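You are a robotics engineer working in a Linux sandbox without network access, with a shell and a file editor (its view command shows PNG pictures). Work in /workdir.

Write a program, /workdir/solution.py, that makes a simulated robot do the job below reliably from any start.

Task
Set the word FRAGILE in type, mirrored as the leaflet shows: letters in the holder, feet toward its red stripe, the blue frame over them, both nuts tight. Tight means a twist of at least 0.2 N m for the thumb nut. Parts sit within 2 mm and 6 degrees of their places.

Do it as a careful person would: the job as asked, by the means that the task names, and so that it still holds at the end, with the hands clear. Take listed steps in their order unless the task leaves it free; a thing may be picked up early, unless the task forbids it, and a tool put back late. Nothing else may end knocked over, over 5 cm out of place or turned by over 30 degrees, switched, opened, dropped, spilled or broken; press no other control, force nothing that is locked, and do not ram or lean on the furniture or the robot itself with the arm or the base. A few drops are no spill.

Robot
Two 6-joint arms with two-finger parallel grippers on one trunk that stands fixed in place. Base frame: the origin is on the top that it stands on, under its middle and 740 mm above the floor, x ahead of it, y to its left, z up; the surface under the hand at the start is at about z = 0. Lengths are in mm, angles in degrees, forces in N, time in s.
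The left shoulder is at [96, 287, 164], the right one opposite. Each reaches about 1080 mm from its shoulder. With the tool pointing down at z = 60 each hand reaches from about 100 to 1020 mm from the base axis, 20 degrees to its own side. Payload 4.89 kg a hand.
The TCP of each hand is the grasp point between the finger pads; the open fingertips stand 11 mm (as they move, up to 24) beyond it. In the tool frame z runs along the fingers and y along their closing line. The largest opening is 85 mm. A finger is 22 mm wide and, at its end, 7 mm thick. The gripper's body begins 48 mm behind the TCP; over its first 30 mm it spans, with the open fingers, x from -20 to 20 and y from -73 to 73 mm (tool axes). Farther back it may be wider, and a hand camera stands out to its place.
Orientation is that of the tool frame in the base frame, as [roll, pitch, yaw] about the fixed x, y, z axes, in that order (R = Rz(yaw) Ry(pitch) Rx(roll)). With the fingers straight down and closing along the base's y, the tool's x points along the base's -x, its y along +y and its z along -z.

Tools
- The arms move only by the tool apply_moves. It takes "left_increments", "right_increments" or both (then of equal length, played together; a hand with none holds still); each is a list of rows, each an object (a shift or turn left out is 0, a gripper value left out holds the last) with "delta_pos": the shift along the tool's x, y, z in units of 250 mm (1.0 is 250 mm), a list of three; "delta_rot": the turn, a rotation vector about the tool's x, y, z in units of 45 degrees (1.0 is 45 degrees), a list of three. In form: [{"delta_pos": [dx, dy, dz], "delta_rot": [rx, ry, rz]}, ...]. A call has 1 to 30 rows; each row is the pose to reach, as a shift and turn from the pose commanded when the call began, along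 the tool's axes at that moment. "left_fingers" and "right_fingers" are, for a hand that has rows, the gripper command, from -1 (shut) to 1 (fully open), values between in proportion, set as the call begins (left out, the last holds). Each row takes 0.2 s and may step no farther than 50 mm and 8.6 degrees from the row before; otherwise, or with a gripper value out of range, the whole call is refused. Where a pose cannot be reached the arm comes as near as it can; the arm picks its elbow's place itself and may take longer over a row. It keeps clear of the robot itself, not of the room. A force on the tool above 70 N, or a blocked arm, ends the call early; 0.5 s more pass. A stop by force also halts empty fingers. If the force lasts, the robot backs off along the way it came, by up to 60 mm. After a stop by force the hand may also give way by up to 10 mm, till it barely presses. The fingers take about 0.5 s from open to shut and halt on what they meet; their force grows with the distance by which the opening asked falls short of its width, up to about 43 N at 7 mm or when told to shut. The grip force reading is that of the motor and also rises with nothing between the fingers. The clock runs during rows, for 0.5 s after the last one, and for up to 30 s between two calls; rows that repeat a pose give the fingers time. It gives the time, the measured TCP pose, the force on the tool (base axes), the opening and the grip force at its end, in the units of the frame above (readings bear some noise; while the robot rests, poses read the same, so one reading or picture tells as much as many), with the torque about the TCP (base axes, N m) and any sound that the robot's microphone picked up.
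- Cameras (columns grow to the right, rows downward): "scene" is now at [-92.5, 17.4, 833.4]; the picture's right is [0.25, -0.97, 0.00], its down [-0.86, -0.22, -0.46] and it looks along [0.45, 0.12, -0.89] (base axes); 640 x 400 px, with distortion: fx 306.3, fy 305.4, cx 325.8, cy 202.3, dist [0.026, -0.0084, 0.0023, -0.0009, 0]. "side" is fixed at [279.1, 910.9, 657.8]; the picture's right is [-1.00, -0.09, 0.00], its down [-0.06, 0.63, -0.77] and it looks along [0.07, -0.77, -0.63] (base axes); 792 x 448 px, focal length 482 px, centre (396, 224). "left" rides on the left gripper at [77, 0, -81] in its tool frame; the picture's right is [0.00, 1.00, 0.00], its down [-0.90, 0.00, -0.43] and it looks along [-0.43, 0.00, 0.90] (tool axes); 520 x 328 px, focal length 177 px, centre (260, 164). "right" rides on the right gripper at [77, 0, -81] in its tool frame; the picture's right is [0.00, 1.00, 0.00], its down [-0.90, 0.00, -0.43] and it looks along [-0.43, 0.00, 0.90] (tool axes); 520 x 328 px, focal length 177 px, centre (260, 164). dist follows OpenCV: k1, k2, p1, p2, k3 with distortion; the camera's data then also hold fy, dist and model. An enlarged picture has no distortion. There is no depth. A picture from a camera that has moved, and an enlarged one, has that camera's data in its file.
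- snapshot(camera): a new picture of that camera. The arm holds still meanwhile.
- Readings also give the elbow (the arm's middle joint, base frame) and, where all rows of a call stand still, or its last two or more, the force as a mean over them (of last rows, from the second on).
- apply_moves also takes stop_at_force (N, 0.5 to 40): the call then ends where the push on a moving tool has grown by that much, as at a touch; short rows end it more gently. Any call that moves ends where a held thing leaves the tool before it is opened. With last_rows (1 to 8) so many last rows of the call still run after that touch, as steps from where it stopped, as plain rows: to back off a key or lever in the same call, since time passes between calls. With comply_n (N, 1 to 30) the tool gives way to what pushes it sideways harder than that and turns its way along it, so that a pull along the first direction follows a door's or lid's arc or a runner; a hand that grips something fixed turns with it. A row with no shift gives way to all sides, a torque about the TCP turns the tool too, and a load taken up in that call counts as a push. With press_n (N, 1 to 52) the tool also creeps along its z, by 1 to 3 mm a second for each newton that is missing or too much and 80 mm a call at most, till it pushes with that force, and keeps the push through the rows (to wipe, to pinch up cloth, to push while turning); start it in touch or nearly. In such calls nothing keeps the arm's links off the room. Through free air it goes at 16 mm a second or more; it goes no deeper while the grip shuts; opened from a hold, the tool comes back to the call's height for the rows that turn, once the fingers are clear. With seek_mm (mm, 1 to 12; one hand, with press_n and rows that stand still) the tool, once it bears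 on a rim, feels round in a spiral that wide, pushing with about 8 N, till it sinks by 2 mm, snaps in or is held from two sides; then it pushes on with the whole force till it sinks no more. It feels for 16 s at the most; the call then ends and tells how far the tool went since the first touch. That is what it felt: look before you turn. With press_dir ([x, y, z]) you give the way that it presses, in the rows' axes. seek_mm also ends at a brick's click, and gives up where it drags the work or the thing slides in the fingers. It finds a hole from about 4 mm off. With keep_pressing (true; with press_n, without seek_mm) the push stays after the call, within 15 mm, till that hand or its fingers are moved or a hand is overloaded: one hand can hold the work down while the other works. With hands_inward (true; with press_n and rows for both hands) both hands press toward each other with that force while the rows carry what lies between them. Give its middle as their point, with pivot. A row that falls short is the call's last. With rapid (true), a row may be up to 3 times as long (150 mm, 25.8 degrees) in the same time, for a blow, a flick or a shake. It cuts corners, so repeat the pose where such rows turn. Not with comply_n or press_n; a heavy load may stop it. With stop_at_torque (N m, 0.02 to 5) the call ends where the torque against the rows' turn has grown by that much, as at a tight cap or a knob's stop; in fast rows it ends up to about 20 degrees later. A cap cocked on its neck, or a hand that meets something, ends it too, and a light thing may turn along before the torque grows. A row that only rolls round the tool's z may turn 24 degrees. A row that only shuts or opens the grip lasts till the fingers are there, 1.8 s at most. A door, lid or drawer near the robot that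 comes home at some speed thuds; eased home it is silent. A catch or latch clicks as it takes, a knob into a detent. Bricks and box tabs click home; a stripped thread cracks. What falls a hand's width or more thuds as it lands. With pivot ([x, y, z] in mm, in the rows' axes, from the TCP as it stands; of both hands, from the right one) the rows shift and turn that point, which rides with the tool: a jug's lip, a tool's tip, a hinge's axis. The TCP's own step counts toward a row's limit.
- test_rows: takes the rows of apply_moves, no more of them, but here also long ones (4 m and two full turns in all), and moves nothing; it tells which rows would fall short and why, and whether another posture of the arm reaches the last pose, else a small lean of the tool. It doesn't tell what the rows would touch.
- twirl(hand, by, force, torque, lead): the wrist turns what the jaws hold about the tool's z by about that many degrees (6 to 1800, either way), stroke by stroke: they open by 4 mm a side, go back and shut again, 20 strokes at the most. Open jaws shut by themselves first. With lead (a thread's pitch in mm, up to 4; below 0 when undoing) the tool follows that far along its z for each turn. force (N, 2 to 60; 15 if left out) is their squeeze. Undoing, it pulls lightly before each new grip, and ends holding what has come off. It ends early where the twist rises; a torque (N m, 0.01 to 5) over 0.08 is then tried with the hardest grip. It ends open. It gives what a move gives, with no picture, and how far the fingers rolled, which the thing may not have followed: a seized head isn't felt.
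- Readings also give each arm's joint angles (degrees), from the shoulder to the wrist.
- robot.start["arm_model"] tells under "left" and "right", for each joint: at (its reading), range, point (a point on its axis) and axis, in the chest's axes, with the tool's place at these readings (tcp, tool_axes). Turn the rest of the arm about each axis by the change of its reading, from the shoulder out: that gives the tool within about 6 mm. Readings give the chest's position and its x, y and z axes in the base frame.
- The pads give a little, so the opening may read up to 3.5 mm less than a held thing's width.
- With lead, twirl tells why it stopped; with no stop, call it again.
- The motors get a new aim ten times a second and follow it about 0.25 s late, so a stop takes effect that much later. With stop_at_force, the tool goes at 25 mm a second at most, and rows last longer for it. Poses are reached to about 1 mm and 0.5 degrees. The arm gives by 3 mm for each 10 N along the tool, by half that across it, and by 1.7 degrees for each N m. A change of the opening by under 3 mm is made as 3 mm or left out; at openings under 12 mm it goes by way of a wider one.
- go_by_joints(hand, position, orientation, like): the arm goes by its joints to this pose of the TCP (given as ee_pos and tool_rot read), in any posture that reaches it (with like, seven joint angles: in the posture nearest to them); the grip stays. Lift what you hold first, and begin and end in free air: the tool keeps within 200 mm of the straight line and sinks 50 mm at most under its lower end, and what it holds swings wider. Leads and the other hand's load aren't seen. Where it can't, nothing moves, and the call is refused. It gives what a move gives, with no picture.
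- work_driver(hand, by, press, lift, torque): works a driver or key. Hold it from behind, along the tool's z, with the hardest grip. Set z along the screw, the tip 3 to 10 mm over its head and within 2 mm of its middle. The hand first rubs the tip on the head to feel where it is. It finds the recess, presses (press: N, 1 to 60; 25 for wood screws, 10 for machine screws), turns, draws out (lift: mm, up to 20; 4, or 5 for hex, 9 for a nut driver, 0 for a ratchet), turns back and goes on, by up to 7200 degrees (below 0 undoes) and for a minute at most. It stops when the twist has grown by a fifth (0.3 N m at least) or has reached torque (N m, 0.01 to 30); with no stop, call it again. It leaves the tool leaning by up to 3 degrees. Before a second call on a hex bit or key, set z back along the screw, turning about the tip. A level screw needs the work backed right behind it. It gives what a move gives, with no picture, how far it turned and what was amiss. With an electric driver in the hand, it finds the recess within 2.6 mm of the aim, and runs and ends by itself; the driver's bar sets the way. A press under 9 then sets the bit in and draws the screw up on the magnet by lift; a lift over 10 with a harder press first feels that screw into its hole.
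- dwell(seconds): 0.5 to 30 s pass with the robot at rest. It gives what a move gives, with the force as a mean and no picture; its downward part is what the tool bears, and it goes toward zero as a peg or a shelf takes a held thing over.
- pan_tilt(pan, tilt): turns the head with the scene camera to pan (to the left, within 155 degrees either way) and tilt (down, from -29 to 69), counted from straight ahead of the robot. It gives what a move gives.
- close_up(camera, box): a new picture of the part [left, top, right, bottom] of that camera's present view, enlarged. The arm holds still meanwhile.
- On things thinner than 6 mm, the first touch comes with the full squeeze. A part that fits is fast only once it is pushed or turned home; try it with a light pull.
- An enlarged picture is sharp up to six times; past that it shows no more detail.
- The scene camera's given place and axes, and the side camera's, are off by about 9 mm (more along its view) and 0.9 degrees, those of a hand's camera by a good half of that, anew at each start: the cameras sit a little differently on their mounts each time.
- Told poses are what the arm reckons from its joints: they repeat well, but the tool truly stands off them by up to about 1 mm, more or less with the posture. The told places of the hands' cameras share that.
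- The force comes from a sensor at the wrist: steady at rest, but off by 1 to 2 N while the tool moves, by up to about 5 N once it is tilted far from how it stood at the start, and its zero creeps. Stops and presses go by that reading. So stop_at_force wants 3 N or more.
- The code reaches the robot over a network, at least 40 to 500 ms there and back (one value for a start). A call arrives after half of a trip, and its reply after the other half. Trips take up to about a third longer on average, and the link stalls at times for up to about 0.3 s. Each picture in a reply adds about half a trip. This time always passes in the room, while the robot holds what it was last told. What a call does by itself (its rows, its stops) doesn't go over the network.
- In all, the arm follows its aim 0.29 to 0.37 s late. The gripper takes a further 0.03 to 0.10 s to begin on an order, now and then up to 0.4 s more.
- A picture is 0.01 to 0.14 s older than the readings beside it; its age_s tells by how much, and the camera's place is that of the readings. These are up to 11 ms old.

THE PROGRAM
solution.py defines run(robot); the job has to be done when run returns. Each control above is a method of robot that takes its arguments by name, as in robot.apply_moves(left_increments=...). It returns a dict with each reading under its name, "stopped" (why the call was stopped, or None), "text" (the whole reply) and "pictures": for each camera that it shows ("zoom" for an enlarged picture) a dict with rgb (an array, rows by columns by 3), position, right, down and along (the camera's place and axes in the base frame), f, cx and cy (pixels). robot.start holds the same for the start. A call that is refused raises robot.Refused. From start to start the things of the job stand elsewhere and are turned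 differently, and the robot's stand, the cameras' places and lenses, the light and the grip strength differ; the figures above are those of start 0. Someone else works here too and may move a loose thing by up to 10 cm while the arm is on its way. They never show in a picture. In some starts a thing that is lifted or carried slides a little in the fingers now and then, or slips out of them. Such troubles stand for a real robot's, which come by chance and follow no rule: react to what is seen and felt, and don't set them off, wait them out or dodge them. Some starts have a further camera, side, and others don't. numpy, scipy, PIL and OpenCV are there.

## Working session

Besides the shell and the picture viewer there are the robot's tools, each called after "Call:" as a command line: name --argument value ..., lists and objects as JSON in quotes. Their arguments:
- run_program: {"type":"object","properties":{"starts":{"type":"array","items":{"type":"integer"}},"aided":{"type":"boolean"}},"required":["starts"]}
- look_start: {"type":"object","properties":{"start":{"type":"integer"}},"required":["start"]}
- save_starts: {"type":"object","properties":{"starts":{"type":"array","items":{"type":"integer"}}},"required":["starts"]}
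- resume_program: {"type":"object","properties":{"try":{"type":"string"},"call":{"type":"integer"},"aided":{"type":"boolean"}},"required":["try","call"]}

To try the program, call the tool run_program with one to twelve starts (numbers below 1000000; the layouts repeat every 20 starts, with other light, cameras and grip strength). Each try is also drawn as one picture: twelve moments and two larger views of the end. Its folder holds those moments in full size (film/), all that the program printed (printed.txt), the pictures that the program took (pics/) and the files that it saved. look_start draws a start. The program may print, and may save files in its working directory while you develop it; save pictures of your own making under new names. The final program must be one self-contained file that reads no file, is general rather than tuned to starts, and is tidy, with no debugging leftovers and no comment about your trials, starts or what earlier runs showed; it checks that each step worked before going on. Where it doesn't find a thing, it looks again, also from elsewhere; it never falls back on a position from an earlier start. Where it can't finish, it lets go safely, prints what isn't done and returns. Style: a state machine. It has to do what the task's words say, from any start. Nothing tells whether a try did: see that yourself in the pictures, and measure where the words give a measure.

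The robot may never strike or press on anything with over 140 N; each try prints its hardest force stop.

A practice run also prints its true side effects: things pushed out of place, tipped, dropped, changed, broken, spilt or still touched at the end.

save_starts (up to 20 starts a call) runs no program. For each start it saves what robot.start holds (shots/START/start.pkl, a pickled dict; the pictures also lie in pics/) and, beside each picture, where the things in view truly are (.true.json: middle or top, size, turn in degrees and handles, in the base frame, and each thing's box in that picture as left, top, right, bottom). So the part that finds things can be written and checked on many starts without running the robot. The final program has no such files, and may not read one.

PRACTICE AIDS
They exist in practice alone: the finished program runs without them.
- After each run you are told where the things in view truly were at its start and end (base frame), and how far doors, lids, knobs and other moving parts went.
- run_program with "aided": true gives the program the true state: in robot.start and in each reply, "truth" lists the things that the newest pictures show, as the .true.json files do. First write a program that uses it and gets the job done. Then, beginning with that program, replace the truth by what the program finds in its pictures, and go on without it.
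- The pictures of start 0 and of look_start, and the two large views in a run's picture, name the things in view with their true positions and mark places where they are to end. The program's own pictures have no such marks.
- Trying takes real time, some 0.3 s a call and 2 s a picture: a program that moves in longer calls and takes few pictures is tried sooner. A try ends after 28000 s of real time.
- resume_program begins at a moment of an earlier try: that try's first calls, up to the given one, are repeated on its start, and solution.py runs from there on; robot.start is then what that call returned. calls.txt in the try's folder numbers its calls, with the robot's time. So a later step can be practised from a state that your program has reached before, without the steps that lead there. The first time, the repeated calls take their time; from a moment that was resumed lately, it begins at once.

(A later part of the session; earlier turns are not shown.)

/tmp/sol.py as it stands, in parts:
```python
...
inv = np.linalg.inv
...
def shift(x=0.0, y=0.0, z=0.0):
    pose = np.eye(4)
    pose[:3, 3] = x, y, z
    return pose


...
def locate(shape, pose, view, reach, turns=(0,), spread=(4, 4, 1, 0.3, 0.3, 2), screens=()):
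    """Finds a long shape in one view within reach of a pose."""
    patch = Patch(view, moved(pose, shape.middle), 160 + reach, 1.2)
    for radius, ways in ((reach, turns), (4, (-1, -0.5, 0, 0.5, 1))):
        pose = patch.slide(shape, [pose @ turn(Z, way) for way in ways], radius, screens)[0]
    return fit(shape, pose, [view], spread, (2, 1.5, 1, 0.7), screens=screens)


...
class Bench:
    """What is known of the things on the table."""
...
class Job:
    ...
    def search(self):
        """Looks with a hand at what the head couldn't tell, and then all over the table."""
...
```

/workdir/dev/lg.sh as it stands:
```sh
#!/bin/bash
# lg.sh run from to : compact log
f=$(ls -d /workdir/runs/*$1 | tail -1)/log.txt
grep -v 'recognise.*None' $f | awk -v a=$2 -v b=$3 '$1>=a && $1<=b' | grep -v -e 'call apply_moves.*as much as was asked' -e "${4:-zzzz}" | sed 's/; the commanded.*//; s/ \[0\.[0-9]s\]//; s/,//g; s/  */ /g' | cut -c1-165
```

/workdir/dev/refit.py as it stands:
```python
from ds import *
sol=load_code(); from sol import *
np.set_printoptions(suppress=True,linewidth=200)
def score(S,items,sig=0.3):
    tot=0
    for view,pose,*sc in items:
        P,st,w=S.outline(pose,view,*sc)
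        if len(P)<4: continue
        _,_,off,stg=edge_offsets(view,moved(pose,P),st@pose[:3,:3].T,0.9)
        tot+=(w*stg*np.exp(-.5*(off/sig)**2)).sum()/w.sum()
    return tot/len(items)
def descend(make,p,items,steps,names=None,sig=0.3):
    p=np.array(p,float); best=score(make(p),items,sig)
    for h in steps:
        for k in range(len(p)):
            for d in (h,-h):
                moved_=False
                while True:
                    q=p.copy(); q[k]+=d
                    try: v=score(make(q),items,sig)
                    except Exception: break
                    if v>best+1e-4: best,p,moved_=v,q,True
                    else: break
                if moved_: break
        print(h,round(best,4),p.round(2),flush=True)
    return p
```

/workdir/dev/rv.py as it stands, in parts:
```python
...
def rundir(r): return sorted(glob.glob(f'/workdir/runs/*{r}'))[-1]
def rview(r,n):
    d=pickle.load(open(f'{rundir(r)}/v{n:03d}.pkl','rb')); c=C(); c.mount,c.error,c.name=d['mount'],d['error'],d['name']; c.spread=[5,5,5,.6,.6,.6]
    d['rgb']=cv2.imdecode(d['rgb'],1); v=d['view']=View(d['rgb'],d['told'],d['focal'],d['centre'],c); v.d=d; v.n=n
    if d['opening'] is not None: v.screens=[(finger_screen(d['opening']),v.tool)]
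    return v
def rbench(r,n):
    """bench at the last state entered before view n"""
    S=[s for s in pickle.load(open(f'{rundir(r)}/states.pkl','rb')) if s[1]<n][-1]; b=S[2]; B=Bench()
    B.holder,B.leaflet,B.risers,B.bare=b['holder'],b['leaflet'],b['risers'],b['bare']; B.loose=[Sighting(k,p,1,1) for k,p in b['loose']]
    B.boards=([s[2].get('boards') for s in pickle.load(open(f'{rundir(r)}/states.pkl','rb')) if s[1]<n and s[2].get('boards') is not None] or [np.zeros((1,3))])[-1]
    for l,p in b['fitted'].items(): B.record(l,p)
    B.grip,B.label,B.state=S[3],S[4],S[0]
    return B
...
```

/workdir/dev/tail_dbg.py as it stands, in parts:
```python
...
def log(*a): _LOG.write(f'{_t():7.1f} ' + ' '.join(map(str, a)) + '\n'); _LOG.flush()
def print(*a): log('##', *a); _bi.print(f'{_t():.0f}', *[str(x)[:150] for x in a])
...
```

Call:
run_program --starts '[161,162,165,168,170,172,173,175]' --aided true

```text
start 161: the program ran to its end; ended at 3730 s after 1769 calls; force stops 0; side effects: none; picture: runs/024_start161/film.png
truly, at the start (base frame, mm): type holder middle [389.0, 22.0, 20.0], turned -72.0 degrees; letter g type middle [272.0, 30.0, 18.0], turned -32.0 degrees; letter e type middle [434.0, 427.0, 22.0], turned 19.0 degrees; letter i type middle [373.0, 371.0, 24.0], turned -30.0 degrees; letter r type middle [360.0, 298.0, 24.0], turned 142.0 degrees; letter f type middle [289.0, 462.0, 18.0], turned -83.0 degrees; letter l type middle [531.0, 332.0, 18.0], turned 34.0 degrees; letter a type middle [347.0, 196.0, 10.0], turned 111.0 degrees; clamp frame middle [378.0, -185.0, 22.0], turned 0.0 degrees; thumb nut middle [338.0, -270.0, 13.0], turned 90.0 degrees; thumb nut middle [412.0, -248.0, 13.0], turned -61.0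 degrees; type leaflet middle [623.0, 40.0, 133.0], turned -90.0 degrees; letter p type middle [426.0, 263.0, 24.0], turned -87.0 degrees; type board middle [365.0, 320.0, 3.0], turned -89.0 degrees; letter t type middle [304.0, 377.0, 24.0], turned -92.0 degrees; clamp board middle [378.0, -225.0, 9.0], turned -90.0 degrees
truly, at the end (base frame, mm): type holder middle [389.0, 22.0, 20.0], turned -72.0 degrees; letter g type middle [397.0, -1.0, 32.0], turned -72.0 degrees; letter e type middle [375.0, 67.0, 32.0], turned -72.0 degrees; letter i type middle [389.0, 22.0, 32.0], turned -72.0 degrees; letter r type middle [411.0, -47.0, 32.0], turned -72.0 degrees; letter f type middle [418.0, -70.0, 32.0], turned -72.0 degrees; letter l type middle [382.0, 44.0, 32.0], turned -72.0 degrees; letter a type middle [404.0, -24.0, 32.0], turned -72.0 degrees; clamp frame middle [392.0, -186.0, 22.0], turned 2.0 degrees; thumb nut middle [338.0, -270.0, 13.0], turned 90.0 degrees; thumb nut middle [412.0, -248.0, 13.0], turned -61.0 degrees
240 INSPECT: the E isn't where it was seen
330 APPROACH: the right arm stopped: it fell short
747 retry frame
762 retry frame
783 retry frame
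805 INSERT: the frame stops 17 mm above its place
923 retry frame
942 retry frame
959 retry frame
982 INSERT: the frame stops 11 mm above its place
1096 retry frame
1117 retry frame
1130 retry frame
1151 INSERT: the frame stops 10 mm above its place
1295 retry frame
1313 retry frame
1327 retry frame
1340 INSERT: the frame stops 15 mm above its place
1467 retry frame
1480 retry frame
1503 retry frame
1524 INSERT: the frame stops 10 mm above its place
1644 retry frame
1665 retry frame
1678 retry frame
1695 INSERT: the frame stops 22 mm above its place
1843 retry frame
1859 retry frame
1867 retry frame
1884 INSERT: the frame stops 15 mm above its place
2033 retry frame
2052 retry frame
2071 retry frame
2084 INSERT: the frame stops 15 mm above its place
2212 retry frame
2226 retry frame
2239 retry frame
2252 INSERT: the frame stops 22 mm above its place
2396 retry frame
2416 retry frame
2436 retry frame
2456 INSERT: the frame stops 17 mm above its place
2573 retry frame
2589 retry frame
2608 retry frame
2624 INSERT: the frame stops 11 mm above its place
2771 retry frame
2793 retry frame
2812 retry frame
2828 INSERT: the frame stops 15 mm above its place
2954 PICK: the fingers missed the frame
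3054 retry frame
3073 retry frame
3094 retry frame
3112 INSERT: the frame stops 17 mm above its place
3243 retry frame
3253 retry frame
3276 retry frame
3299 INSERT: the frame stops 11 mm above its place
3448 retry frame
3469 retry frame
3478 retry frame
3501 INSERT: the frame stops 17 mm above its place
3650 retry frame
3666 retry frame
3685 retry frame
3698 INSERT: the frame stops 15 mm above its place
3698 Giving up. Not done: frame, first nut, second nut.

start 162: the program ran to its end; ended at 2261 s after 972 calls; force stops 0; side effects: none; picture: runs/024_start162/film.png
truly, at the start (base frame, mm): type holder middle [296.0, 16.0, 20.0], turned -89.0 degrees; letter g type middle [277.0, 264.0, 24.0], turned 146.0 degrees; letter e type middle [191.0, 51.0, 18.0], turned -89.0 degrees; letter i type middle [328.0, 373.0, 24.0], turned -85.0 degrees; letter r type middle [328.0, 315.0, 24.0], turned -92.0 degrees; letter f type middle [188.0, 176.0, 18.0], turned -58.0 degrees; letter l type middle [377.0, 92.0, 18.0], turned 97.0 degrees; letter a type middle [324.0, 435.0, 10.0], turned -117.0 degrees; clamp frame middle [328.0, -185.0, 22.0], turned 0.0 degrees; thumb nut middle [366.0, -261.0, 13.0], turned 59.0 degrees; thumb nut middle [284.0, -315.0, 10.0], turned 171.0 degrees; type leaflet middle [573.0, 40.0, 133.0], turned -90.0 degrees; letter p type middle [388.0, 257.0, 24.0], turned -88.0 degrees; type board middle [328.0, 315.0, 3.0], turned -90.0 degrees; letter t type middle [268.0, 373.0, 24.0], turned -93.0 degrees; clamp board middle [328.0, -225.0, 9.0], turned -90.0 degrees
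truly, at the end (base frame, mm): type holder middle [293.0, 17.0, 20.0], turned -88.0 degrees; letter g type middle [293.0, 17.0, 32.0], turned -88.0 degrees; letter e type middle [291.0, 89.0, 32.0], turned -88.0 degrees; letter i type middle [292.0, 41.0, 32.0], turned -88.0 degrees; letter r type middle [295.0, -31.0, 32.0], turned -88.0 degrees; letter f type middle [296.0, -55.0, 32.0], turned -88.0 degrees; letter l type middle [292.0, 64.0, 32.0], turned -88.0 degrees; letter a type middle [294.0, -7.0, 32.0], turned -88.0 degrees; clamp frame middle [293.0, 16.0, 27.0], turned 92.0 degrees; thumb nut middle [297.0, -106.0, 38.0], turned 9.0 degrees; thumb nut middle [289.0, 140.0, 38.0], turned 129.0 degrees
134 PICK: the fingers missed the L
383 retry I
1135 The first nut holds 0.29 N m.
1192 PICK: the fingers met something
1197 SURVEY: the left arm stopped: it fell short
1288 PICK: the fingers met something
1294 SURVEY: the left arm stopped: it fell short
1396 PICK: the fingers met something
1402 SURVEY: the left arm stopped: it fell short
1496 PICK: the fingers met something
1502 SURVEY: the left arm stopped: it fell short
2227 The second nut holds 0.30 N m.
2260 FRAGILE is set, framed and clamped.

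start 165: the program ran to its end; ended at 1530 s after 767 calls; force stops 0; side effects: none; picture: runs/024_start165/film.png
truly, at the start (base frame, mm): type holder middle [343.0, 58.0, 20.0], turned -84.0 degrees; letter g type middle [443.0, 168.0, 18.0], turned -75.0 degrees; letter e type middle [219.0, 11.0, 18.0], turned -50.0 degrees; letter i type middle [328.0, 373.0, 24.0], turned -85.0 degrees; letter r type middle [289.0, 307.0, 24.0], turned -42.0 degrees; letter f type middle [233.0, 85.0, 18.0], turned 109.0 degrees; letter l type middle [478.0, 366.0, 18.0], turned 89.0 degrees; letter a type middle [180.0, 324.0, 18.0], turned 1.0 degrees; clamp frame middle [328.0, -185.0, 22.0], turned 0.0 degrees; thumb nut middle [286.0, -317.0, 9.0], turned 22.0 degrees; thumb nut middle [378.0, -243.0, 13.0], turned 157.0 degrees; type leaflet middle [573.0, 40.0, 133.0], turned -90.0 degrees; letter p type middle [388.0, 257.0, 24.0], turned -88.0 degrees; type board middle [328.0, 315.0, 3.0], turned -90.0 degrees; letter t type middle [268.0, 373.0, 24.0], turned -93.0 degrees; clamp board middle [328.0, -225.0, 9.0], turned -90.0 degrees
truly, at the end (base frame, mm): type holder middle [340.0, 58.0, 20.0], turned -84.0 degrees; letter g type middle [340.0, 58.0, 32.0], turned -83.0 degrees; letter e type middle [331.0, 130.0, 32.0], turned -83.0 degrees; letter i type middle [337.0, 82.0, 32.0], turned -84.0 degrees; letter r type middle [345.0, 11.0, 32.0], turned -83.0 degrees; letter f type middle [348.0, -13.0, 32.0], turned -83.0 degrees; letter l type middle [334.0, 106.0, 32.0], turned -83.0 degrees; letter a type middle [342.0, 34.0, 32.0], turned -84.0 degrees; clamp frame middle [340.0, 59.0, 27.0], turned 97.0 degrees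; thumb nut middle [326.0, 180.0, 38.0], turned 59.0 degrees; thumb nut middle [353.0, -64.0, 38.0], turned 100.0 degrees
174 retry L
338 CHECK: the frame isn't in its place
931 The first nut holds 0.26 N m.
1499 The second nut holds 0.26 N m.
1530 FRAGILE is set, framed and clamped.

start 168: the program ran to its end; ended at 2478 s after 1405 calls; force stops 0; side effects: none; picture: runs/024_start168/film.png
truly, at the start (base frame, mm): type holder middle [338.0, 82.0, 20.0], turned -87.0 degrees; letter g type middle [124.0, 261.0, 18.0], turned 157.0 degrees; letter e type middle [430.0, 188.0, 18.0], turned -86.0 degrees; letter i type middle [333.0, 427.0, 24.0], turned -91.0 degrees; letter r type middle [331.0, 344.0, 24.0], turned 0.0 degrees; letter f type middle [393.0, 449.0, 24.0], turned 89.0 degrees; letter l type middle [229.0, 134.0, 18.0], turned -178.0 degrees; letter a type middle [184.0, 271.0, 10.0], turned -175.0 degrees; clamp frame middle [328.0, -135.0, 22.0], turned 0.0 degrees; thumb nut middle [326.0, -273.0, 7.0], turned -62.0 degrees; thumb nut middle [324.0, -190.0, 13.0], turned -176.0 degrees; type leaflet middle [573.0, 90.0, 133.0], turned -90.0 degrees; letter p type middle [381.0, 306.0, 24.0], turned -94.0 degrees; type board middle [327.0, 370.0, 3.0], turned -96.0 degrees; letter t type middle [274.0, 434.0, 24.0], turned -99.0 degrees; clamp board middle [328.0, -175.0, 9.0], turned -90.0 degrees
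truly, at the end (base frame, mm): type holder middle [338.0, 82.0, 20.0], turned -87.0 degrees; letter g type middle [339.0, 58.0, 32.0], turned -87.0 degrees; letter e type middle [335.0, 131.0, 32.0], turned -88.0 degrees; letter i type middle [337.0, 82.0, 32.0], turned -87.0 degrees; letter r type middle [199.0, 100.0, 18.0], turned 0.0 degrees; letter f type middle [342.0, -13.0, 32.0], turned -87.0 degrees; letter l type middle [336.0, 107.0, 32.0], turned -87.0 degrees; letter a type middle [184.0, 271.0, 10.0], turned -175.0 degrees; clamp frame middle [328.0, -135.0, 22.0], turned 0.0 degrees; thumb nut middle [326.0, -273.0, 7.0], turned -62.0 degrees; thumb nut middle [324.0, -190.0, 13.0], turned -176.0 degrees
63 INSPECT: the E isn't where it was seen
139 INSPECT: the L isn't where it was seen
214 INSPECT: the F isn't where it was seen
382 INSPECT: the G isn't where it was seen
460 INSPECT: the letter isn't where it was seen
532 APPROACH: the letter isn't where it was seen
599 INSPECT: the letter isn't where it was seen
751 INSPECT: the letter isn't where it was seen
864 INSPECT: the letter isn't where it was seen
1005 INSPECT: the letter isn't where it was seen
1352 INSPECT: the letter isn't where it was seen
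1432 INSPECT: the letter isn't where it was seen
1539 INSPECT: the letter isn't where it was seen
1748 SET_DOWN: the right arm stopped: it fell short
1825 INSPECT: the R isn't where it was seen
1931 INSPECT: the letter isn't where it was seen
2259 INSPECT: the letter isn't where it was seen
2357 INSPECT: the letter isn't where it was seen
2467 INSPECT: the letter isn't where it was seen
2467 Giving up. Not done: R, A, frame, first nut, second nut.

start 170: the program ran to its end; ended at 1338 s after 652 calls; force stops 0; side effects: none; picture: runs/024_start170/film.png
truly, at the start (base frame, mm): type holder middle [351.0, 51.0, 20.0], turned 5.0 degrees; letter g type middle [496.0, 437.0, 21.0], turned -103.0 degrees; letter e type middle [203.0, 171.0, 18.0], turned -156.0 degrees; letter i type middle [413.0, 419.0, 24.0], turned -76.0 degrees; letter r type middle [378.0, 365.0, 24.0], turned -92.0 degrees; letter f type middle [223.0, 463.0, 18.0], turned 97.0 degrees; letter l type middle [254.0, 450.0, 16.0], turned -7.0 degrees; letter a type middle [476.0, 492.0, 18.0], turned -89.0 degrees; clamp frame middle [386.0, -130.0, 22.0], turned 0.0 degrees; thumb nut middle [425.0, -261.0, 10.0], turned -52.0 degrees; thumb nut middle [376.0, -231.0, 13.0], turned -18.0 degrees; type leaflet middle [631.0, 96.0, 133.0], turned -90.0 degrees; mailer leaflet middle [619.0, 925.0, 133.0], turned -90.0 degrees; clamp board middle [386.0, -170.0, 9.0], turned -90.0 degrees
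truly, at the end (base frame, mm): type holder middle [350.0, 49.0, 20.0], turned 5.0 degrees; letter g type middle [350.0, 49.0, 32.0], turned 5.0 degrees; letter e type middle [278.0, 43.0, 32.0], turned 5.0 degrees; letter i type middle [326.0, 47.0, 32.0], turned -174.0 degrees; letter r type middle [398.0, 54.0, 32.0], turned 5.0 degrees; letter f type middle [421.0, 56.0, 32.0], turned 6.0 degrees; letter l type middle [302.0, 45.0, 32.0], turned 6.0 degrees; letter a type middle [374.0, 52.0, 32.0], turned 6.0 degrees; clamp frame middle [351.0, 50.0, 27.0], turned 6.0 degrees; thumb nut middle [227.0, 38.0, 38.0], turned -67.0 degrees; thumb nut middle [472.0, 61.0, 38.0], turned -23.0 degrees
431 retry frame
441 retry frame
876 The first nut holds 0.29 N m.
1307 The second nut holds 0.28 N m.
1338 FRAGILE is set, framed and clamped.

start 172: the program ran to its end; ended at 1467 s after 719 calls; force stops 0; side effects: none; picture: runs/024_start172/film.png
truly, at the start (base frame, mm): type holder middle [247.0, -72.0, 20.0], turned -12.0 degrees; letter g type middle [115.0, 265.0, 18.0], turned 157.0 degrees; letter e type middle [104.0, 47.0, 18.0], turned -57.0 degrees; letter i type middle [278.0, 323.0, 24.0], turned -85.0 degrees; letter r type middle [278.0, 265.0, 24.0], turned -92.0 degrees; letter f type middle [323.0, 399.0, 18.0], turned 168.0 degrees; letter l type middle [214.0, 100.0, 18.0], turned -149.0 degrees; letter a type middle [373.0, 50.0, 18.0], turned -37.0 degrees; clamp frame middle [279.0, -230.0, 22.0], turned 2.0 degrees; thumb nut middle [274.0, -334.0, 13.0], turned 35.0 degrees; thumb nut middle [322.0, -313.0, 13.0], turned 92.0 degrees; type leaflet middle [516.0, 4.0, 133.0], turned -88.0 degrees;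 letter p type middle [338.0, 207.0, 24.0], turned -88.0 degrees; type board middle [278.0, 265.0, 3.0], turned -90.0 degrees; letter t type middle [218.0, 323.0, 24.0], turned -93.0 degrees; clamp board middle [280.0, -270.0, 9.0], turned -88.0 degrees
truly, at the end (base frame, mm): type holder middle [247.0, -71.0, 20.0], turned -12.0 degrees; letter g type middle [247.0, -71.0, 32.0], turned -12.0 degrees; letter e type middle [176.0, -56.0, 32.0], turned -12.0 degrees; letter i type middle [223.0, -66.0, 32.0], turned -12.0 degrees; letter r type middle [294.0, -81.0, 32.0], turned -12.0 degrees; letter f type middle [317.0, -86.0, 32.0], turned -12.0 degrees; letter l type middle [200.0, -61.0, 32.0], turned -12.0 degrees; letter a type middle [270.0, -76.0, 32.0], turned -12.0 degrees; clamp frame middle [247.0, -70.0, 27.0], turned -12.0 degrees; thumb nut middle [367.0, -97.0, 38.0], turned 23.0 degrees; thumb nut middle [126.0, -45.0, 38.0], turned 101.0 degrees
95 INSPECT: the L isn't where it was seen
403 CARRY: the left arm stopped: stopped in row 4 (left hand): the held thing left the tool; the commanded pose is now the measured one
914 The first nut holds 0.33 N m.
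939 retry second nut
948 retry second nut
954 retry second nut
961 INSERT: the second nut stops 10 mm above its place
1060 retry second nut
1066 retry second nut
1073 retry second nut
1079 INSERT: the second nut stops 9 mm above its place
1173 retry second nut
1179 retry second nut
1435 The second nut holds 0.28 N m.
1467 FRAGILE is set, framed and clamped.

start 173: the program ran to its end; ended at 3728 s after 2156 calls; force stops 0; side effects: none; picture: runs/024_start173/film.png
truly, at the start (base frame, mm): type holder middle [260.0, 73.0, 20.0], turned -74.0 degrees; letter g type middle [380.0, 170.0, 18.0], turned -156.0 degrees; letter e type middle [405.0, 337.0, 18.0], turned 13.0 degrees; letter i type middle [320.0, 416.0, 24.0], turned 17.0 degrees; letter r type middle [257.0, 336.0, 24.0], turned -6.0 degrees; letter f type middle [139.0, 296.0, 18.0], turned 146.0 degrees; letter l type middle [110.0, 232.0, 18.0], turned -38.0 degrees; letter a type middle [443.0, 486.0, 18.0], turned -171.0 degrees; clamp frame middle [278.0, -135.0, 22.0], turned 0.0 degrees; thumb nut middle [321.0, -189.0, 13.0], turned -177.0 degrees; thumb nut middle [279.0, -273.0, 7.0], turned 20.0 degrees; type leaflet middle [523.0, 90.0, 133.0], turned -90.0 degrees; letter p type middle [338.0, 307.0, 24.0], turned -88.0 degrees; type board middle [278.0, 365.0, 3.0], turned -90.0 degrees; letter t type middle [218.0, 423.0, 24.0], turned -93.0 degrees; clamp board middle [278.0, -175.0, 9.0], turned -90.0 degrees
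truly, at the end (base frame, mm): 
312 CARRY: the left arm stopped: stopped in row 8 (left hand): the held thing left the tool; the commanded pose is now the measured one
402 retry frame
418 CHECK: the frame isn't in its place
874 The first nut holds 0.28 N m.
890 CARRY: the right arm stopped: stopped in row 4 (right hand): the held thing left the tool; the commanded pose is now the measured one
1105 SEARCH: no part that can be taken was found for: second nut
1320 SEARCH: no part that can be taken was found for: second nut
1571 SEARCH: no part that can be taken was found for: second nut
1805 SEARCH: no part that can be taken was found for: second nut
1989 INSPECT: the nut isn't where it was seen
2216 SEARCH: no part that can be taken was found for: second nut
2449 SEARCH: no part that can be taken was found for: second nut
2688 SEARCH: no part that can be taken was found for: second nut
2910 SEARCH: no part that can be taken was found for: second nut
3137 SEARCH: no part that can be taken was found for: second nut
3378 SEARCH: no part that can be taken was found for: second nut
3606 SEARCH: no part that can be taken was found for: second nut
3715 Giving up. Not done: second nut.

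start 175: the program ran to its end; ended at 1764 s after 743 calls; force stops 0; side effects: none; picture: runs/024_start175/film.png
truly, at the start (base frame, mm): type holder middle [334.0, -40.0, 20.0], turned 54.0 degrees; letter g type middle [221.0, 132.0, 18.0], turned -173.0 degrees; letter e type middle [235.0, 353.0, 18.0], turned 146.0 degrees; letter i type middle [378.0, 323.0, 24.0], turned -85.0 degrees; letter r type middle [342.0, 257.0, 24.0], turned 85.0 degrees; letter f type middle [483.0, 44.0, 18.0], turned -55.0 degrees; letter l type middle [443.0, 156.0, 22.0], turned 142.0 degrees; letter a type middle [392.0, 444.0, 18.0], turned 173.0 degrees; clamp frame middle [378.0, -235.0, 22.0], turned 0.0 degrees; thumb nut middle [381.0, -286.0, 13.0], turned -172.0 degrees; thumb nut middle [415.0, -365.0, 10.0], turned -15.0 degrees; letter p type middle [438.0, 207.0, 24.0], turned -88.0 degrees; type leaflet middle [623.0, -10.0, 133.0], turned -90.0 degrees; type board middle [378.0, 265.0, 3.0], turned -90.0 degrees; letter t type middle [318.0, 323.0, 24.0], turned -93.0 degrees; clamp board middle [378.0, -275.0, 9.0], turned -90.0 degrees
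truly, at the end (base frame, mm): type holder middle [333.0, -40.0, 20.0], turned 54.0 degrees; letter g type middle [332.0, -40.0, 32.0], turned 54.0 degrees; letter e type middle [290.0, -98.0, 32.0], turned 54.0 degrees; letter i type middle [318.0, -60.0, 32.0], turned -126.0 degrees; letter r type middle [361.0, -1.0, 32.0], turned 54.0 degrees; letter f type middle [375.0, 18.0, 32.0], turned 54.0 degrees; letter l type middle [305.0, -79.0, 32.0], turned 54.0 degrees; letter a type middle [347.0, -21.0, 32.0], turned 54.0 degrees; clamp frame middle [332.0, -40.0, 27.0], turned 54.0 degrees; thumb nut middle [260.0, -139.0, 38.0], turned 146.0 degrees; thumb nut middle [405.0, 59.0, 38.0], turned 9.0 degrees
79 INSPECT: the R isn't where it was seen
1106 The second nut holds 0.25 N m.
1730 The first nut holds 0.26 N m.
1764 FRAGILE is set, framed and clamped.
```

```bash
cd /workdir/dev; export OMP_NUM_THREADS=1; for s in 161 168; do ./lg.sh 024_start$s 0 62 'recognise\|set_f' | head -12; done; cat > t31.py <<'EOF'
from rv import *
import re
for r in sys.argv[1:]:
    L=open(rundir(r)+'/log.txt').read()
    m=re.search(r'holder_views \[(\d+), (\d+)\]',L); ns=[int(m[1]),int(m[2])]
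    B=Bench(); H=rbench(r,ns[1]+1).holder
    for n in ns:
        v=rview(r,n); out=[]
        for dx in (-24,0,24):
            f=locate(B.assembly,H@shift(dx),v,6,(-1,0,1),(2.5, 2.5, 1, 0.2, 0.2, 1)); out.append(f'{f.share:.2f}/{f.evidence:.0f}')
        f=locate(B.assembly,H@shift(20),v,45,range(-6,7,2),(2.5, 2.5, 1, 0.2, 0.2, 1))
        print(r,n,out,(inv(H)@f.pose)[:3,3].round(1),f'{f.share:.2f}')
EOF
python t31.py 024_start161 024_start168 024_start162 024_start170 024_start175 019_start169
```

```text
 0.0 SURVEY 
 25.9 TAKE_STOCK 
 49.9 travel right [379.2 0.2 118.4 -165.0 180.0] True
 49.9 calibrate v13 0.64 [-0.41 2. 20.96 0.29 -0.5 -0.51]
 49.9 find_holder v14 ([396.5 -2.0 0.3 108.2 0.2] 0.63)
 59.3 travel right [406.5 -0.0 118.4 15.0 180.0] True
 59.3 find_holder v15 ([387.2 20.4 -0.1 108.0 0.4] 0.71)
 59.3 holder_views [14 15] [391.8 9.2 0.0 -71.9 0.0] [1.5s]
 59.3 seated F [14 15] False sh 0.12
 59.3 seated R [14 15] False sh 0.19
 59.3 seated A [14 15] False sh 0.28
 59.3 seated G [14 15] False sh 0.24
 0.0 SURVEY 
 21.1 TAKE_STOCK 
 39.5 travel left [336.6 64.8 117.6 180.0 180.0] True
 39.5 calibrate v21 0.95 [ 2.05 -0.22 2.44 0.31 0.16 -0.02]
 39.5 find_holder v22 ([338.7 58.6 -0.0 93.3 0.3] 0.66)
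 47.4 travel left [349.6 58.1 117.6 0.0 180.0] True
 47.4 find_holder v23 ([338.5 57.8 0.2 93.0 0.2] 0.62)
 47.4 holder_views [22 23] [338.6 58.2 0.0 -86.9 0.0] [1.1s]
 47.4 seated F [22 23] False sh 0.13
 47.4 seated R [22 23] False sh 0.17
 47.4 seated A [22 23] False sh 0.24
 47.4 seated G [22 23] False sh 0.34
024_start161 14 ['0.53/330', '0.52/319', '0.47/222'] [-11.9   1.    0.1] 0.76
024_start161 15 ['0.48/245', '0.71/661', '0.44/158'] [-12.1  -0.9  -0.1] 0.71
024_start168 22 ['0.78/839', '0.66/598', '0.53/356'] [-24.4   0.3  -0.2] 0.78
024_start168 23 ['0.78/799', '0.62/502', '0.40/104'] [-23.7  -0.4  -0.3] 0.78
024_start162 22 ['0.61/468', '0.76/762', '0.64/530'] [-0.4 -0.5  0.3] 0.76
024_start162 23 ['0.59/444', '0.76/754', '0.60/451'] [0.4 0.5 0.1] 0.76
024_start170 22 ['0.45/189', '0.60/461', '0.46/212'] [ 0.6  0.5 -0.1] 0.60
024_start170 23 ['0.54/360', '0.69/643', '0.55/370'] [-0.6 -0.4  0.2] 0.69
024_start175 22 ['0.55/355', '0.72/663', '0.57/396'] [ 0.3 -0.5  0.1] 0.72
024_start175 23 ['0.64/529', '0.77/766', '0.63/522'] [-0.3  0.5 -0.1] 0.77
019_start169 22 ['0.53/325', '0.70/640', '0.51/287'] [ 2.3 -0.  -0. ] 0.70
019_start169 23 ['0.62/508', '0.80/854', '0.64/547'] [ 0.1 -0.2  0.4] 0.80
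```

```bash
cd /workdir/dev; ./lg.sh 024_start173 874 1000 'set_f\|seated\|find_h' | head -50; ./lg.sh 024_start173 1930 1990 'set_f\|seated\|find_h' | tail
```

```text
 874.2 ## The first nut holds 0.28 N m.
 874.2 CHOOSE first nut
 874.2 best nut right second nut cost 3.9 w 25.1 grasp [275.1 -272.7 33.2 152.1 180.0] goal [225.4 192.0 31.0 75.8 0.0]
 874.2 INSPECT 
 878.9 travel right [275.4 -273.2 88.3 60.0 180.0] True
 878.9 recognise v116 [ 275. -273. 3.] -> nut [278.3 -274.0 0.2 19.3 0.0] sh 0.88 ev 63
 878.9 APPROACH 
 878.9 best nut right second nut cost 4.3 w 25.1 grasp [278.3 -274.0 31.2 64.3 180.0] goal [225.4 192.0 31.0 75.8 0.0]
 880.9 travel right [278.3 -274.0 106.2 64.3 180.0] True
 882.2 refit [116 117] nut [278.3 -274.0 0.2 19.3 0.0] -> nut [278.2 -274.1 0.1 19.4 0.0] sh 0.86 ev 61
 882.2 best nut right second nut cost 4.3 w 25.1 grasp [278.2 -274.1 31.2 64.4 180.0] goal [225.4 192.0 31.0 75.8 0.0]
 882.2 PICK 
 887.5 feel False to [278.2 -274.1 31.2 64.4 180.0] at [278.8 -274.5 31.4 64.3 180.0] F [-1. 0. 0.]
 889.0 CARRY second nut
 890.5 call apply_moves stopped in row 4 (right hand): the held thing left the tool
 890.5 ## CARRY: the right arm stopped: stopped in row 4 (right hand): the held thing left the tool
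 890.5 RECOVER second nut
 890.5 SURVEY second nut
 904.3 TAKE_STOCK second nut
 922.7 travel right [248.8 69.7 118.2 -165.0 180.0] True
 931.3 travel right [269.8 74.8 118.2 15.0 180.0] True
 931.3 holder_views [138 139] [258.9 72.0 0.0 -74.6 0.0] [4.5s]
 931.3 recognise v135 [ 304. -289. 3.] -> nut [312.3 -294.1 13.1 -7.6 180.0] sh 0.90 ev 79
 931.3 recognise v120 [214. 414. 3.] -> T [218.0 423.3 6.0 -93.0 0.0] sh 0.77 ev 136
 931.3 recognise v123 [329. 303. 3.] -> P [341.4 309.0 0.1 -88.2 0.0] sh 0.76 ev 136
 931.3 CHOOSE second nut
 931.3 SEARCH 
 931.3 INSPECT 
 947.1 travel right [284.6 -278.7 94.1 -30.0 180.0] True
 947.1 recognise v140 [ 312. -294. 3.] -> nut [311.8 -293.1 13.3 -7.9 180.0] sh 0.87 ev 67
 947.1 APPROACH 
 947.1 CHOOSE 
 947.1 SEARCH 
 969.3 travel left [231.4 649.3 107.1 -105.0 180.0] True
 969.3 CHOOSE 
 969.3 SEARCH 
 969.3 test_rows 23 left hand would fall short: row 4 5 6 7 8 9 10 11 12 13 14 15 16 17 18 19 20 21 22 23 (row 4: the arm would meet the robot's body; short by 28.0 
 982.6 travel left [380.8 -171.1 107.1 120.0 180.0] True
 982.6 CHOOSE 
 982.6 SEARCH 
 982.6 CHOOSE 
 982.6 SEARCH 
 990.1 travel left [174.2 -170.5 107.1 105.0 180.0] True
 990.1 CHOOSE 
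 990.1 SEARCH 
 997.1 travel left [302.2 444.2 91.2 -150.0 160.0] True
 997.1 CHOOSE 
 997.1 SEARCH 
 1953.8 travel left [481.7 -130.2 198.2 150.0 180.0] True
 1956.0 travel left [433.6 -352.6 186.8 135.0 160.0] True
 1956.0 recognise v345 [ 279. -538. 3.] -> nut [258.8 -568.1 9.6 5.1 47.5] sh 0.98 ev 2
 1956.0 CHOOSE 
 1956.0 best nut right None cost 24.5 w 25.1 grasp [259.5 -570.3 32.1 107.6 152.5] goal [404.8 -304.3 12.7 48.2 90.0] [2.2s]
 1956.0 INSPECT 
 1989.2 travel right [287.8 -554.8 101.5 -165.0 180.0] True
 1989.2 ## INSPECT: the nut isn't where it was seen
 1989.2 RECOVER 
 1989.2 SURVEY 
```

View /workdir/runs/024_start173/film.png

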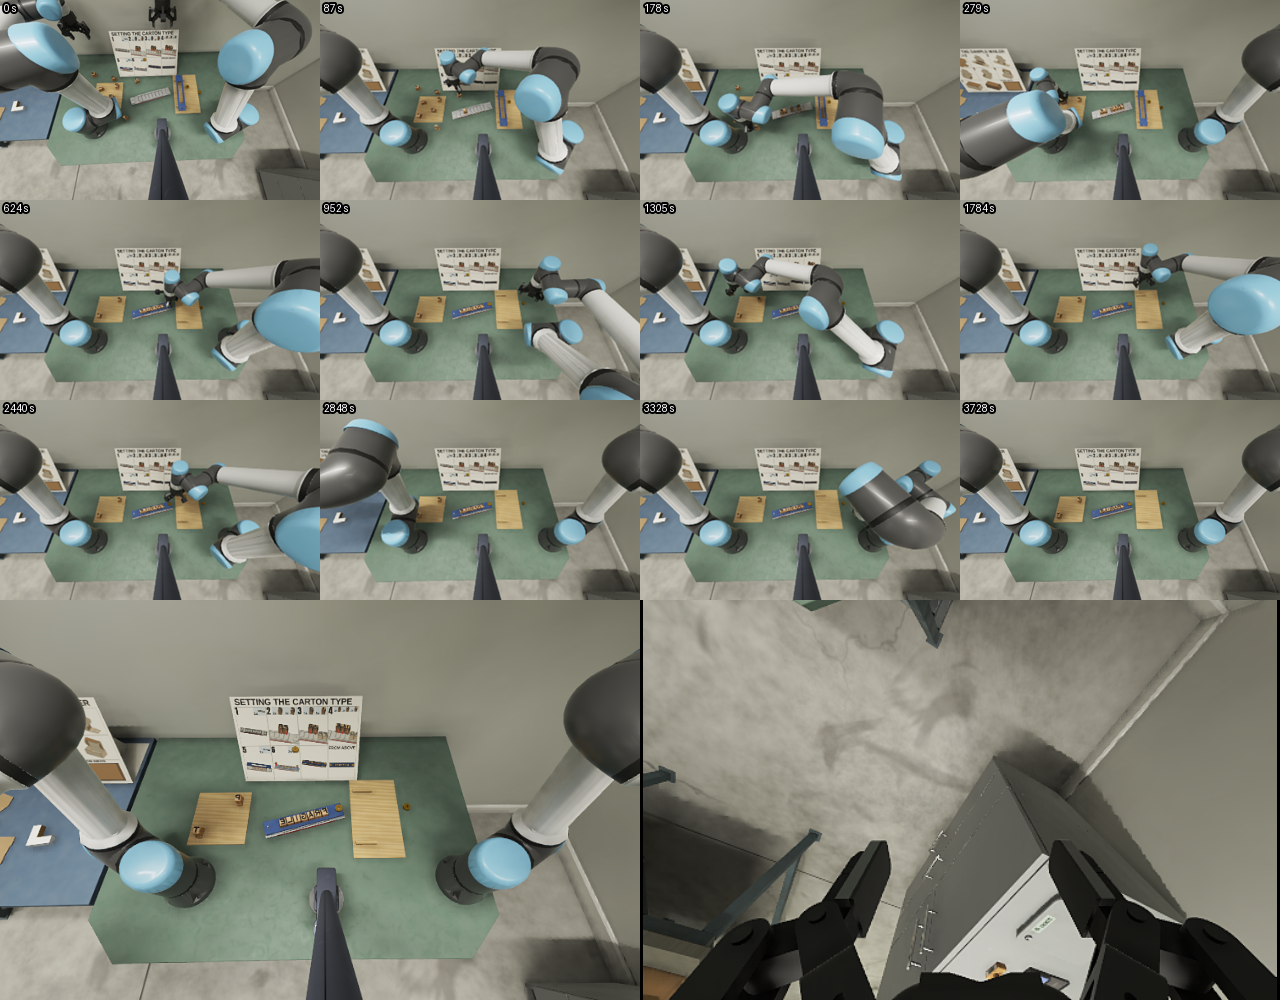

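```bash
cd /workdir/dev; ls; wc -l parts/*.py; cat parts/00_head.py parts/10_poses.py parts/20_camera.py
```

```text
base.py
data
ds.py
g1.py
g2.py
g3.py
geo.py
ins.py
kin.py
lay.py
lg.sh
mk.sh
mont.py
ortho.py
parts
refit.py
rv.py
sub.py
t1.py
t10.py
t11.py
t12.py
t13.py
t14.py
t15.py
t16.py
t17.py
t18.py
t19.py
t2.py
t20.py
t21.py
t22.py
t23.py
t24.py
t25.py
t26.py
t27.py
t28.py
t29.py
t3.py
t30.py
t31.py
t4.py
t5.py
t6.py
t7.py
t8.py
t9.py
tail_dbg.py
truth.py
x1.py
x1run.py
x2run.py
x3run.py
x4run.py
   24 parts/00_head.py
   71 parts/10_poses.py
   90 parts/20_camera.py
  154 parts/30_shapes.py
  141 parts/32_match.py
  217 parts/33_recognise.py
   85 parts/34_overview.py
  180 parts/40_bench.py
  250 parts/50_arm.py
  213 parts/60_plan.py
  471 parts/70_job.py
 1896 total
"""Sets FRAGILE in the type holder, lays the frame over it and tightens both thumb nuts.

Lengths are in mm, angles in degrees, and poses are 4 x 4 matrices in the base frame.
"""
import copy
import itertools
from dataclasses import dataclass, replace
from enum import Enum

import cv2
import numpy as np
from scipy import ndimage
from scipy.spatial import ConvexHull
from scipy.spatial.transform import Rotation

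WORD = 'FRAGILE'
X, Y, Z = np.eye(3)
inv = np.linalg.inv


class Setback(Exception):
    """A step didn't work."""


# ---------------------------------------------------------------- poses

def length(v):
    return np.linalg.norm(v, axis=-1)


def unit(v):
    return v / np.maximum(length(v), 1e-12)[..., None]


def cross(a, b):
    return np.array([a[1] * b[2] - a[2] * b[1], a[2] * b[0] - a[0] * b[2], a[0] * b[1] - a[1] * b[0]])


def shift(x=0.0, y=0.0, z=0.0):
    pose = np.eye(4)
    pose[:3, 3] = x, y, z
    return pose


def twist(step):
    """The pose of a shift (first three values) and a rotation vector (last three)."""
    pose = shift(*step[:3])
    pose[:3, :3] = cv2.Rodrigues(np.radians(step[3:]))[0]
    return pose


def untwist(pose):
    return np.r_[pose[:3, 3], Rotation.from_matrix(pose[:3, :3]).as_rotvec(degrees=True)]


def turn(axis, degrees):
    return twist(np.r_[0, 0, 0, axis * float(degrees)])


def axes(x, z, origin):
    """The pose with this z axis and an x axis as near as may be to the one given."""
    y = unit(cross(z, x))
    pose = shift(*origin)
    pose[:3, :3] = np.column_stack([cross(y, z), y, z])
    return pose


def moved(pose, points):
    return np.asarray(points) @ pose[:3, :3].T + pose[:3, 3]


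def gap(a, b):
    """Distance and angle between two poses."""
    step = inv(a) @ b
    return length(step[:3, 3]), np.degrees(np.arccos(np.clip((np.trace(step) - 2) / 2, -1, 1)))


def angle(a, b):
    return np.degrees(np.arccos(np.clip(a @ b, -1, 1)))


def level(degrees):
    return np.array([np.cos(np.radians(degrees)), np.sin(np.radians(degrees)), 0.0])


def levelled(pose):
    """The pose laid flat on the table."""
    return axes(pose[:3, 0], Z, pose[:3, 3] * (1, 1, 0))


def raised(pose, height):
    """The pose, lifted to this height if it is lower."""
    return shift(z=max(0.0, height - pose[2, 3])) @ pose


# ---------------------------------------------------------------- cameras

def camera_pose(picture):
    return axes(np.asarray(picture['right']), unit(np.asarray(picture['along'])), picture['position'])


class Camera:
    """A camera that rides on something; `error` is how it truly sits against the place that it tells."""

    def __init__(self, robot, name, carrier, spread):
        self.robot, self.name, self.carrier, self.spread = robot, name, carrier, spread
        picture = robot.snapshot(camera=name)['pictures'][name]
        self.size = np.array(picture['rgb'].shape[1::-1], float)
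        self.focal, self.centre = picture['f'], np.array([picture['cx'], picture['cy']])
        self.mount = inv(carrier()) @ camera_pose(picture)
        self.error, self.calibrated = np.eye(4), False

    def pixels(self, points):
        local = moved(inv(self.carrier() @ self.mount @ self.error), points)
        return self.centre + self.focal * local[..., :2] / np.maximum(local[..., 2:], 1)

    def enlarge(self, pixel, zoom):
        size = self.size / np.clip(zoom, 1.01, 6)
        corner = np.clip(pixel - size / 2, 0, self.size - size - 0.01)
        reply = self.robot.close_up(camera=self.name, box=np.r_[corner, corner + size].tolist())
        picture = reply['pictures']['zoom']
        return View(picture['rgb'], camera_pose(picture), picture['f'], (picture['cx'], picture['cy']), self)

    def look(self, point, zoom):
        return self.enlarge(self.pixels(point), zoom)


class View:
    """A picture without distortion and the pose of its camera (x right, y down, z along the view)."""

    def __init__(self, rgb, told, focal, centre, camera):
        self.told, self.focal, self.centre, self.camera = told, focal, np.asarray(centre), camera
        self.size = np.array(rgb.shape[1::-1])
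        self.screens = []    # shapes, with their poses, that hide what lies behind them
        self.tones = np.log(cv2.GaussianBlur(rgb.astype(np.float32), (0, 0), 0.7) + 6)

    @property
    def pose(self):
        return self.told @ self.camera.error

    @property
    def tool(self):
        return self.told @ inv(self.camera.mount)

    @property
    def eye(self):
        return self.pose[:3, 3]

    def pixels(self, points):
        local = moved(inv(self.pose), points)
        return self.centre + self.focal * local[..., :2] / np.maximum(local[..., 2:], 1)

    def margin(self, points):
        """How far inside the picture the points lie, in pixels."""
        return (self.size / 2 - np.abs(self.pixels(points) - self.size / 2)).min(-1)

    def shows(self, points, screens=()):
        shown = self.margin(points) > 3
        for shape, pose in [*self.screens, *screens]:
            shown &= shape.strike(moved(inv(pose), self.eye), moved(inv(pose), points))[0] > 1
        return shown

    def sample(self, points):
        """Logarithmic colours seen at a grid of points."""
        where = (self.pixels(points) - 0.5).astype(np.float32)
        return cv2.remap(self.tones, where, None, cv2.INTER_LINEAR, borderMode=cv2.BORDER_REPLICATE)

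    def bluish(self):
        """This view with nothing left in it but what is blue."""
        red, green, blue = np.moveaxis(np.exp(self.tones), 2, 0)
        view = copy.copy(self)
        view.tones = np.dstack([np.log(np.maximum(np.minimum(blue - 1.3 * red, blue - 1.1 * green), 0) + 12)] * 3)
        return view

    def onto(self, points, height):
        """Where the lines of sight through the points meet this height."""
        eye = self.eye
        return eye + (points - eye) * (height - eye[2]) / (points[..., 2:] - eye[2])


def grid(xs, ys, z=0.0):
    """Points with x along the first index and y along the second."""
    return np.stack(np.broadcast_arrays(np.asarray(xs, float)[:, None], np.asarray(ys, float)[None], z), -1)
```

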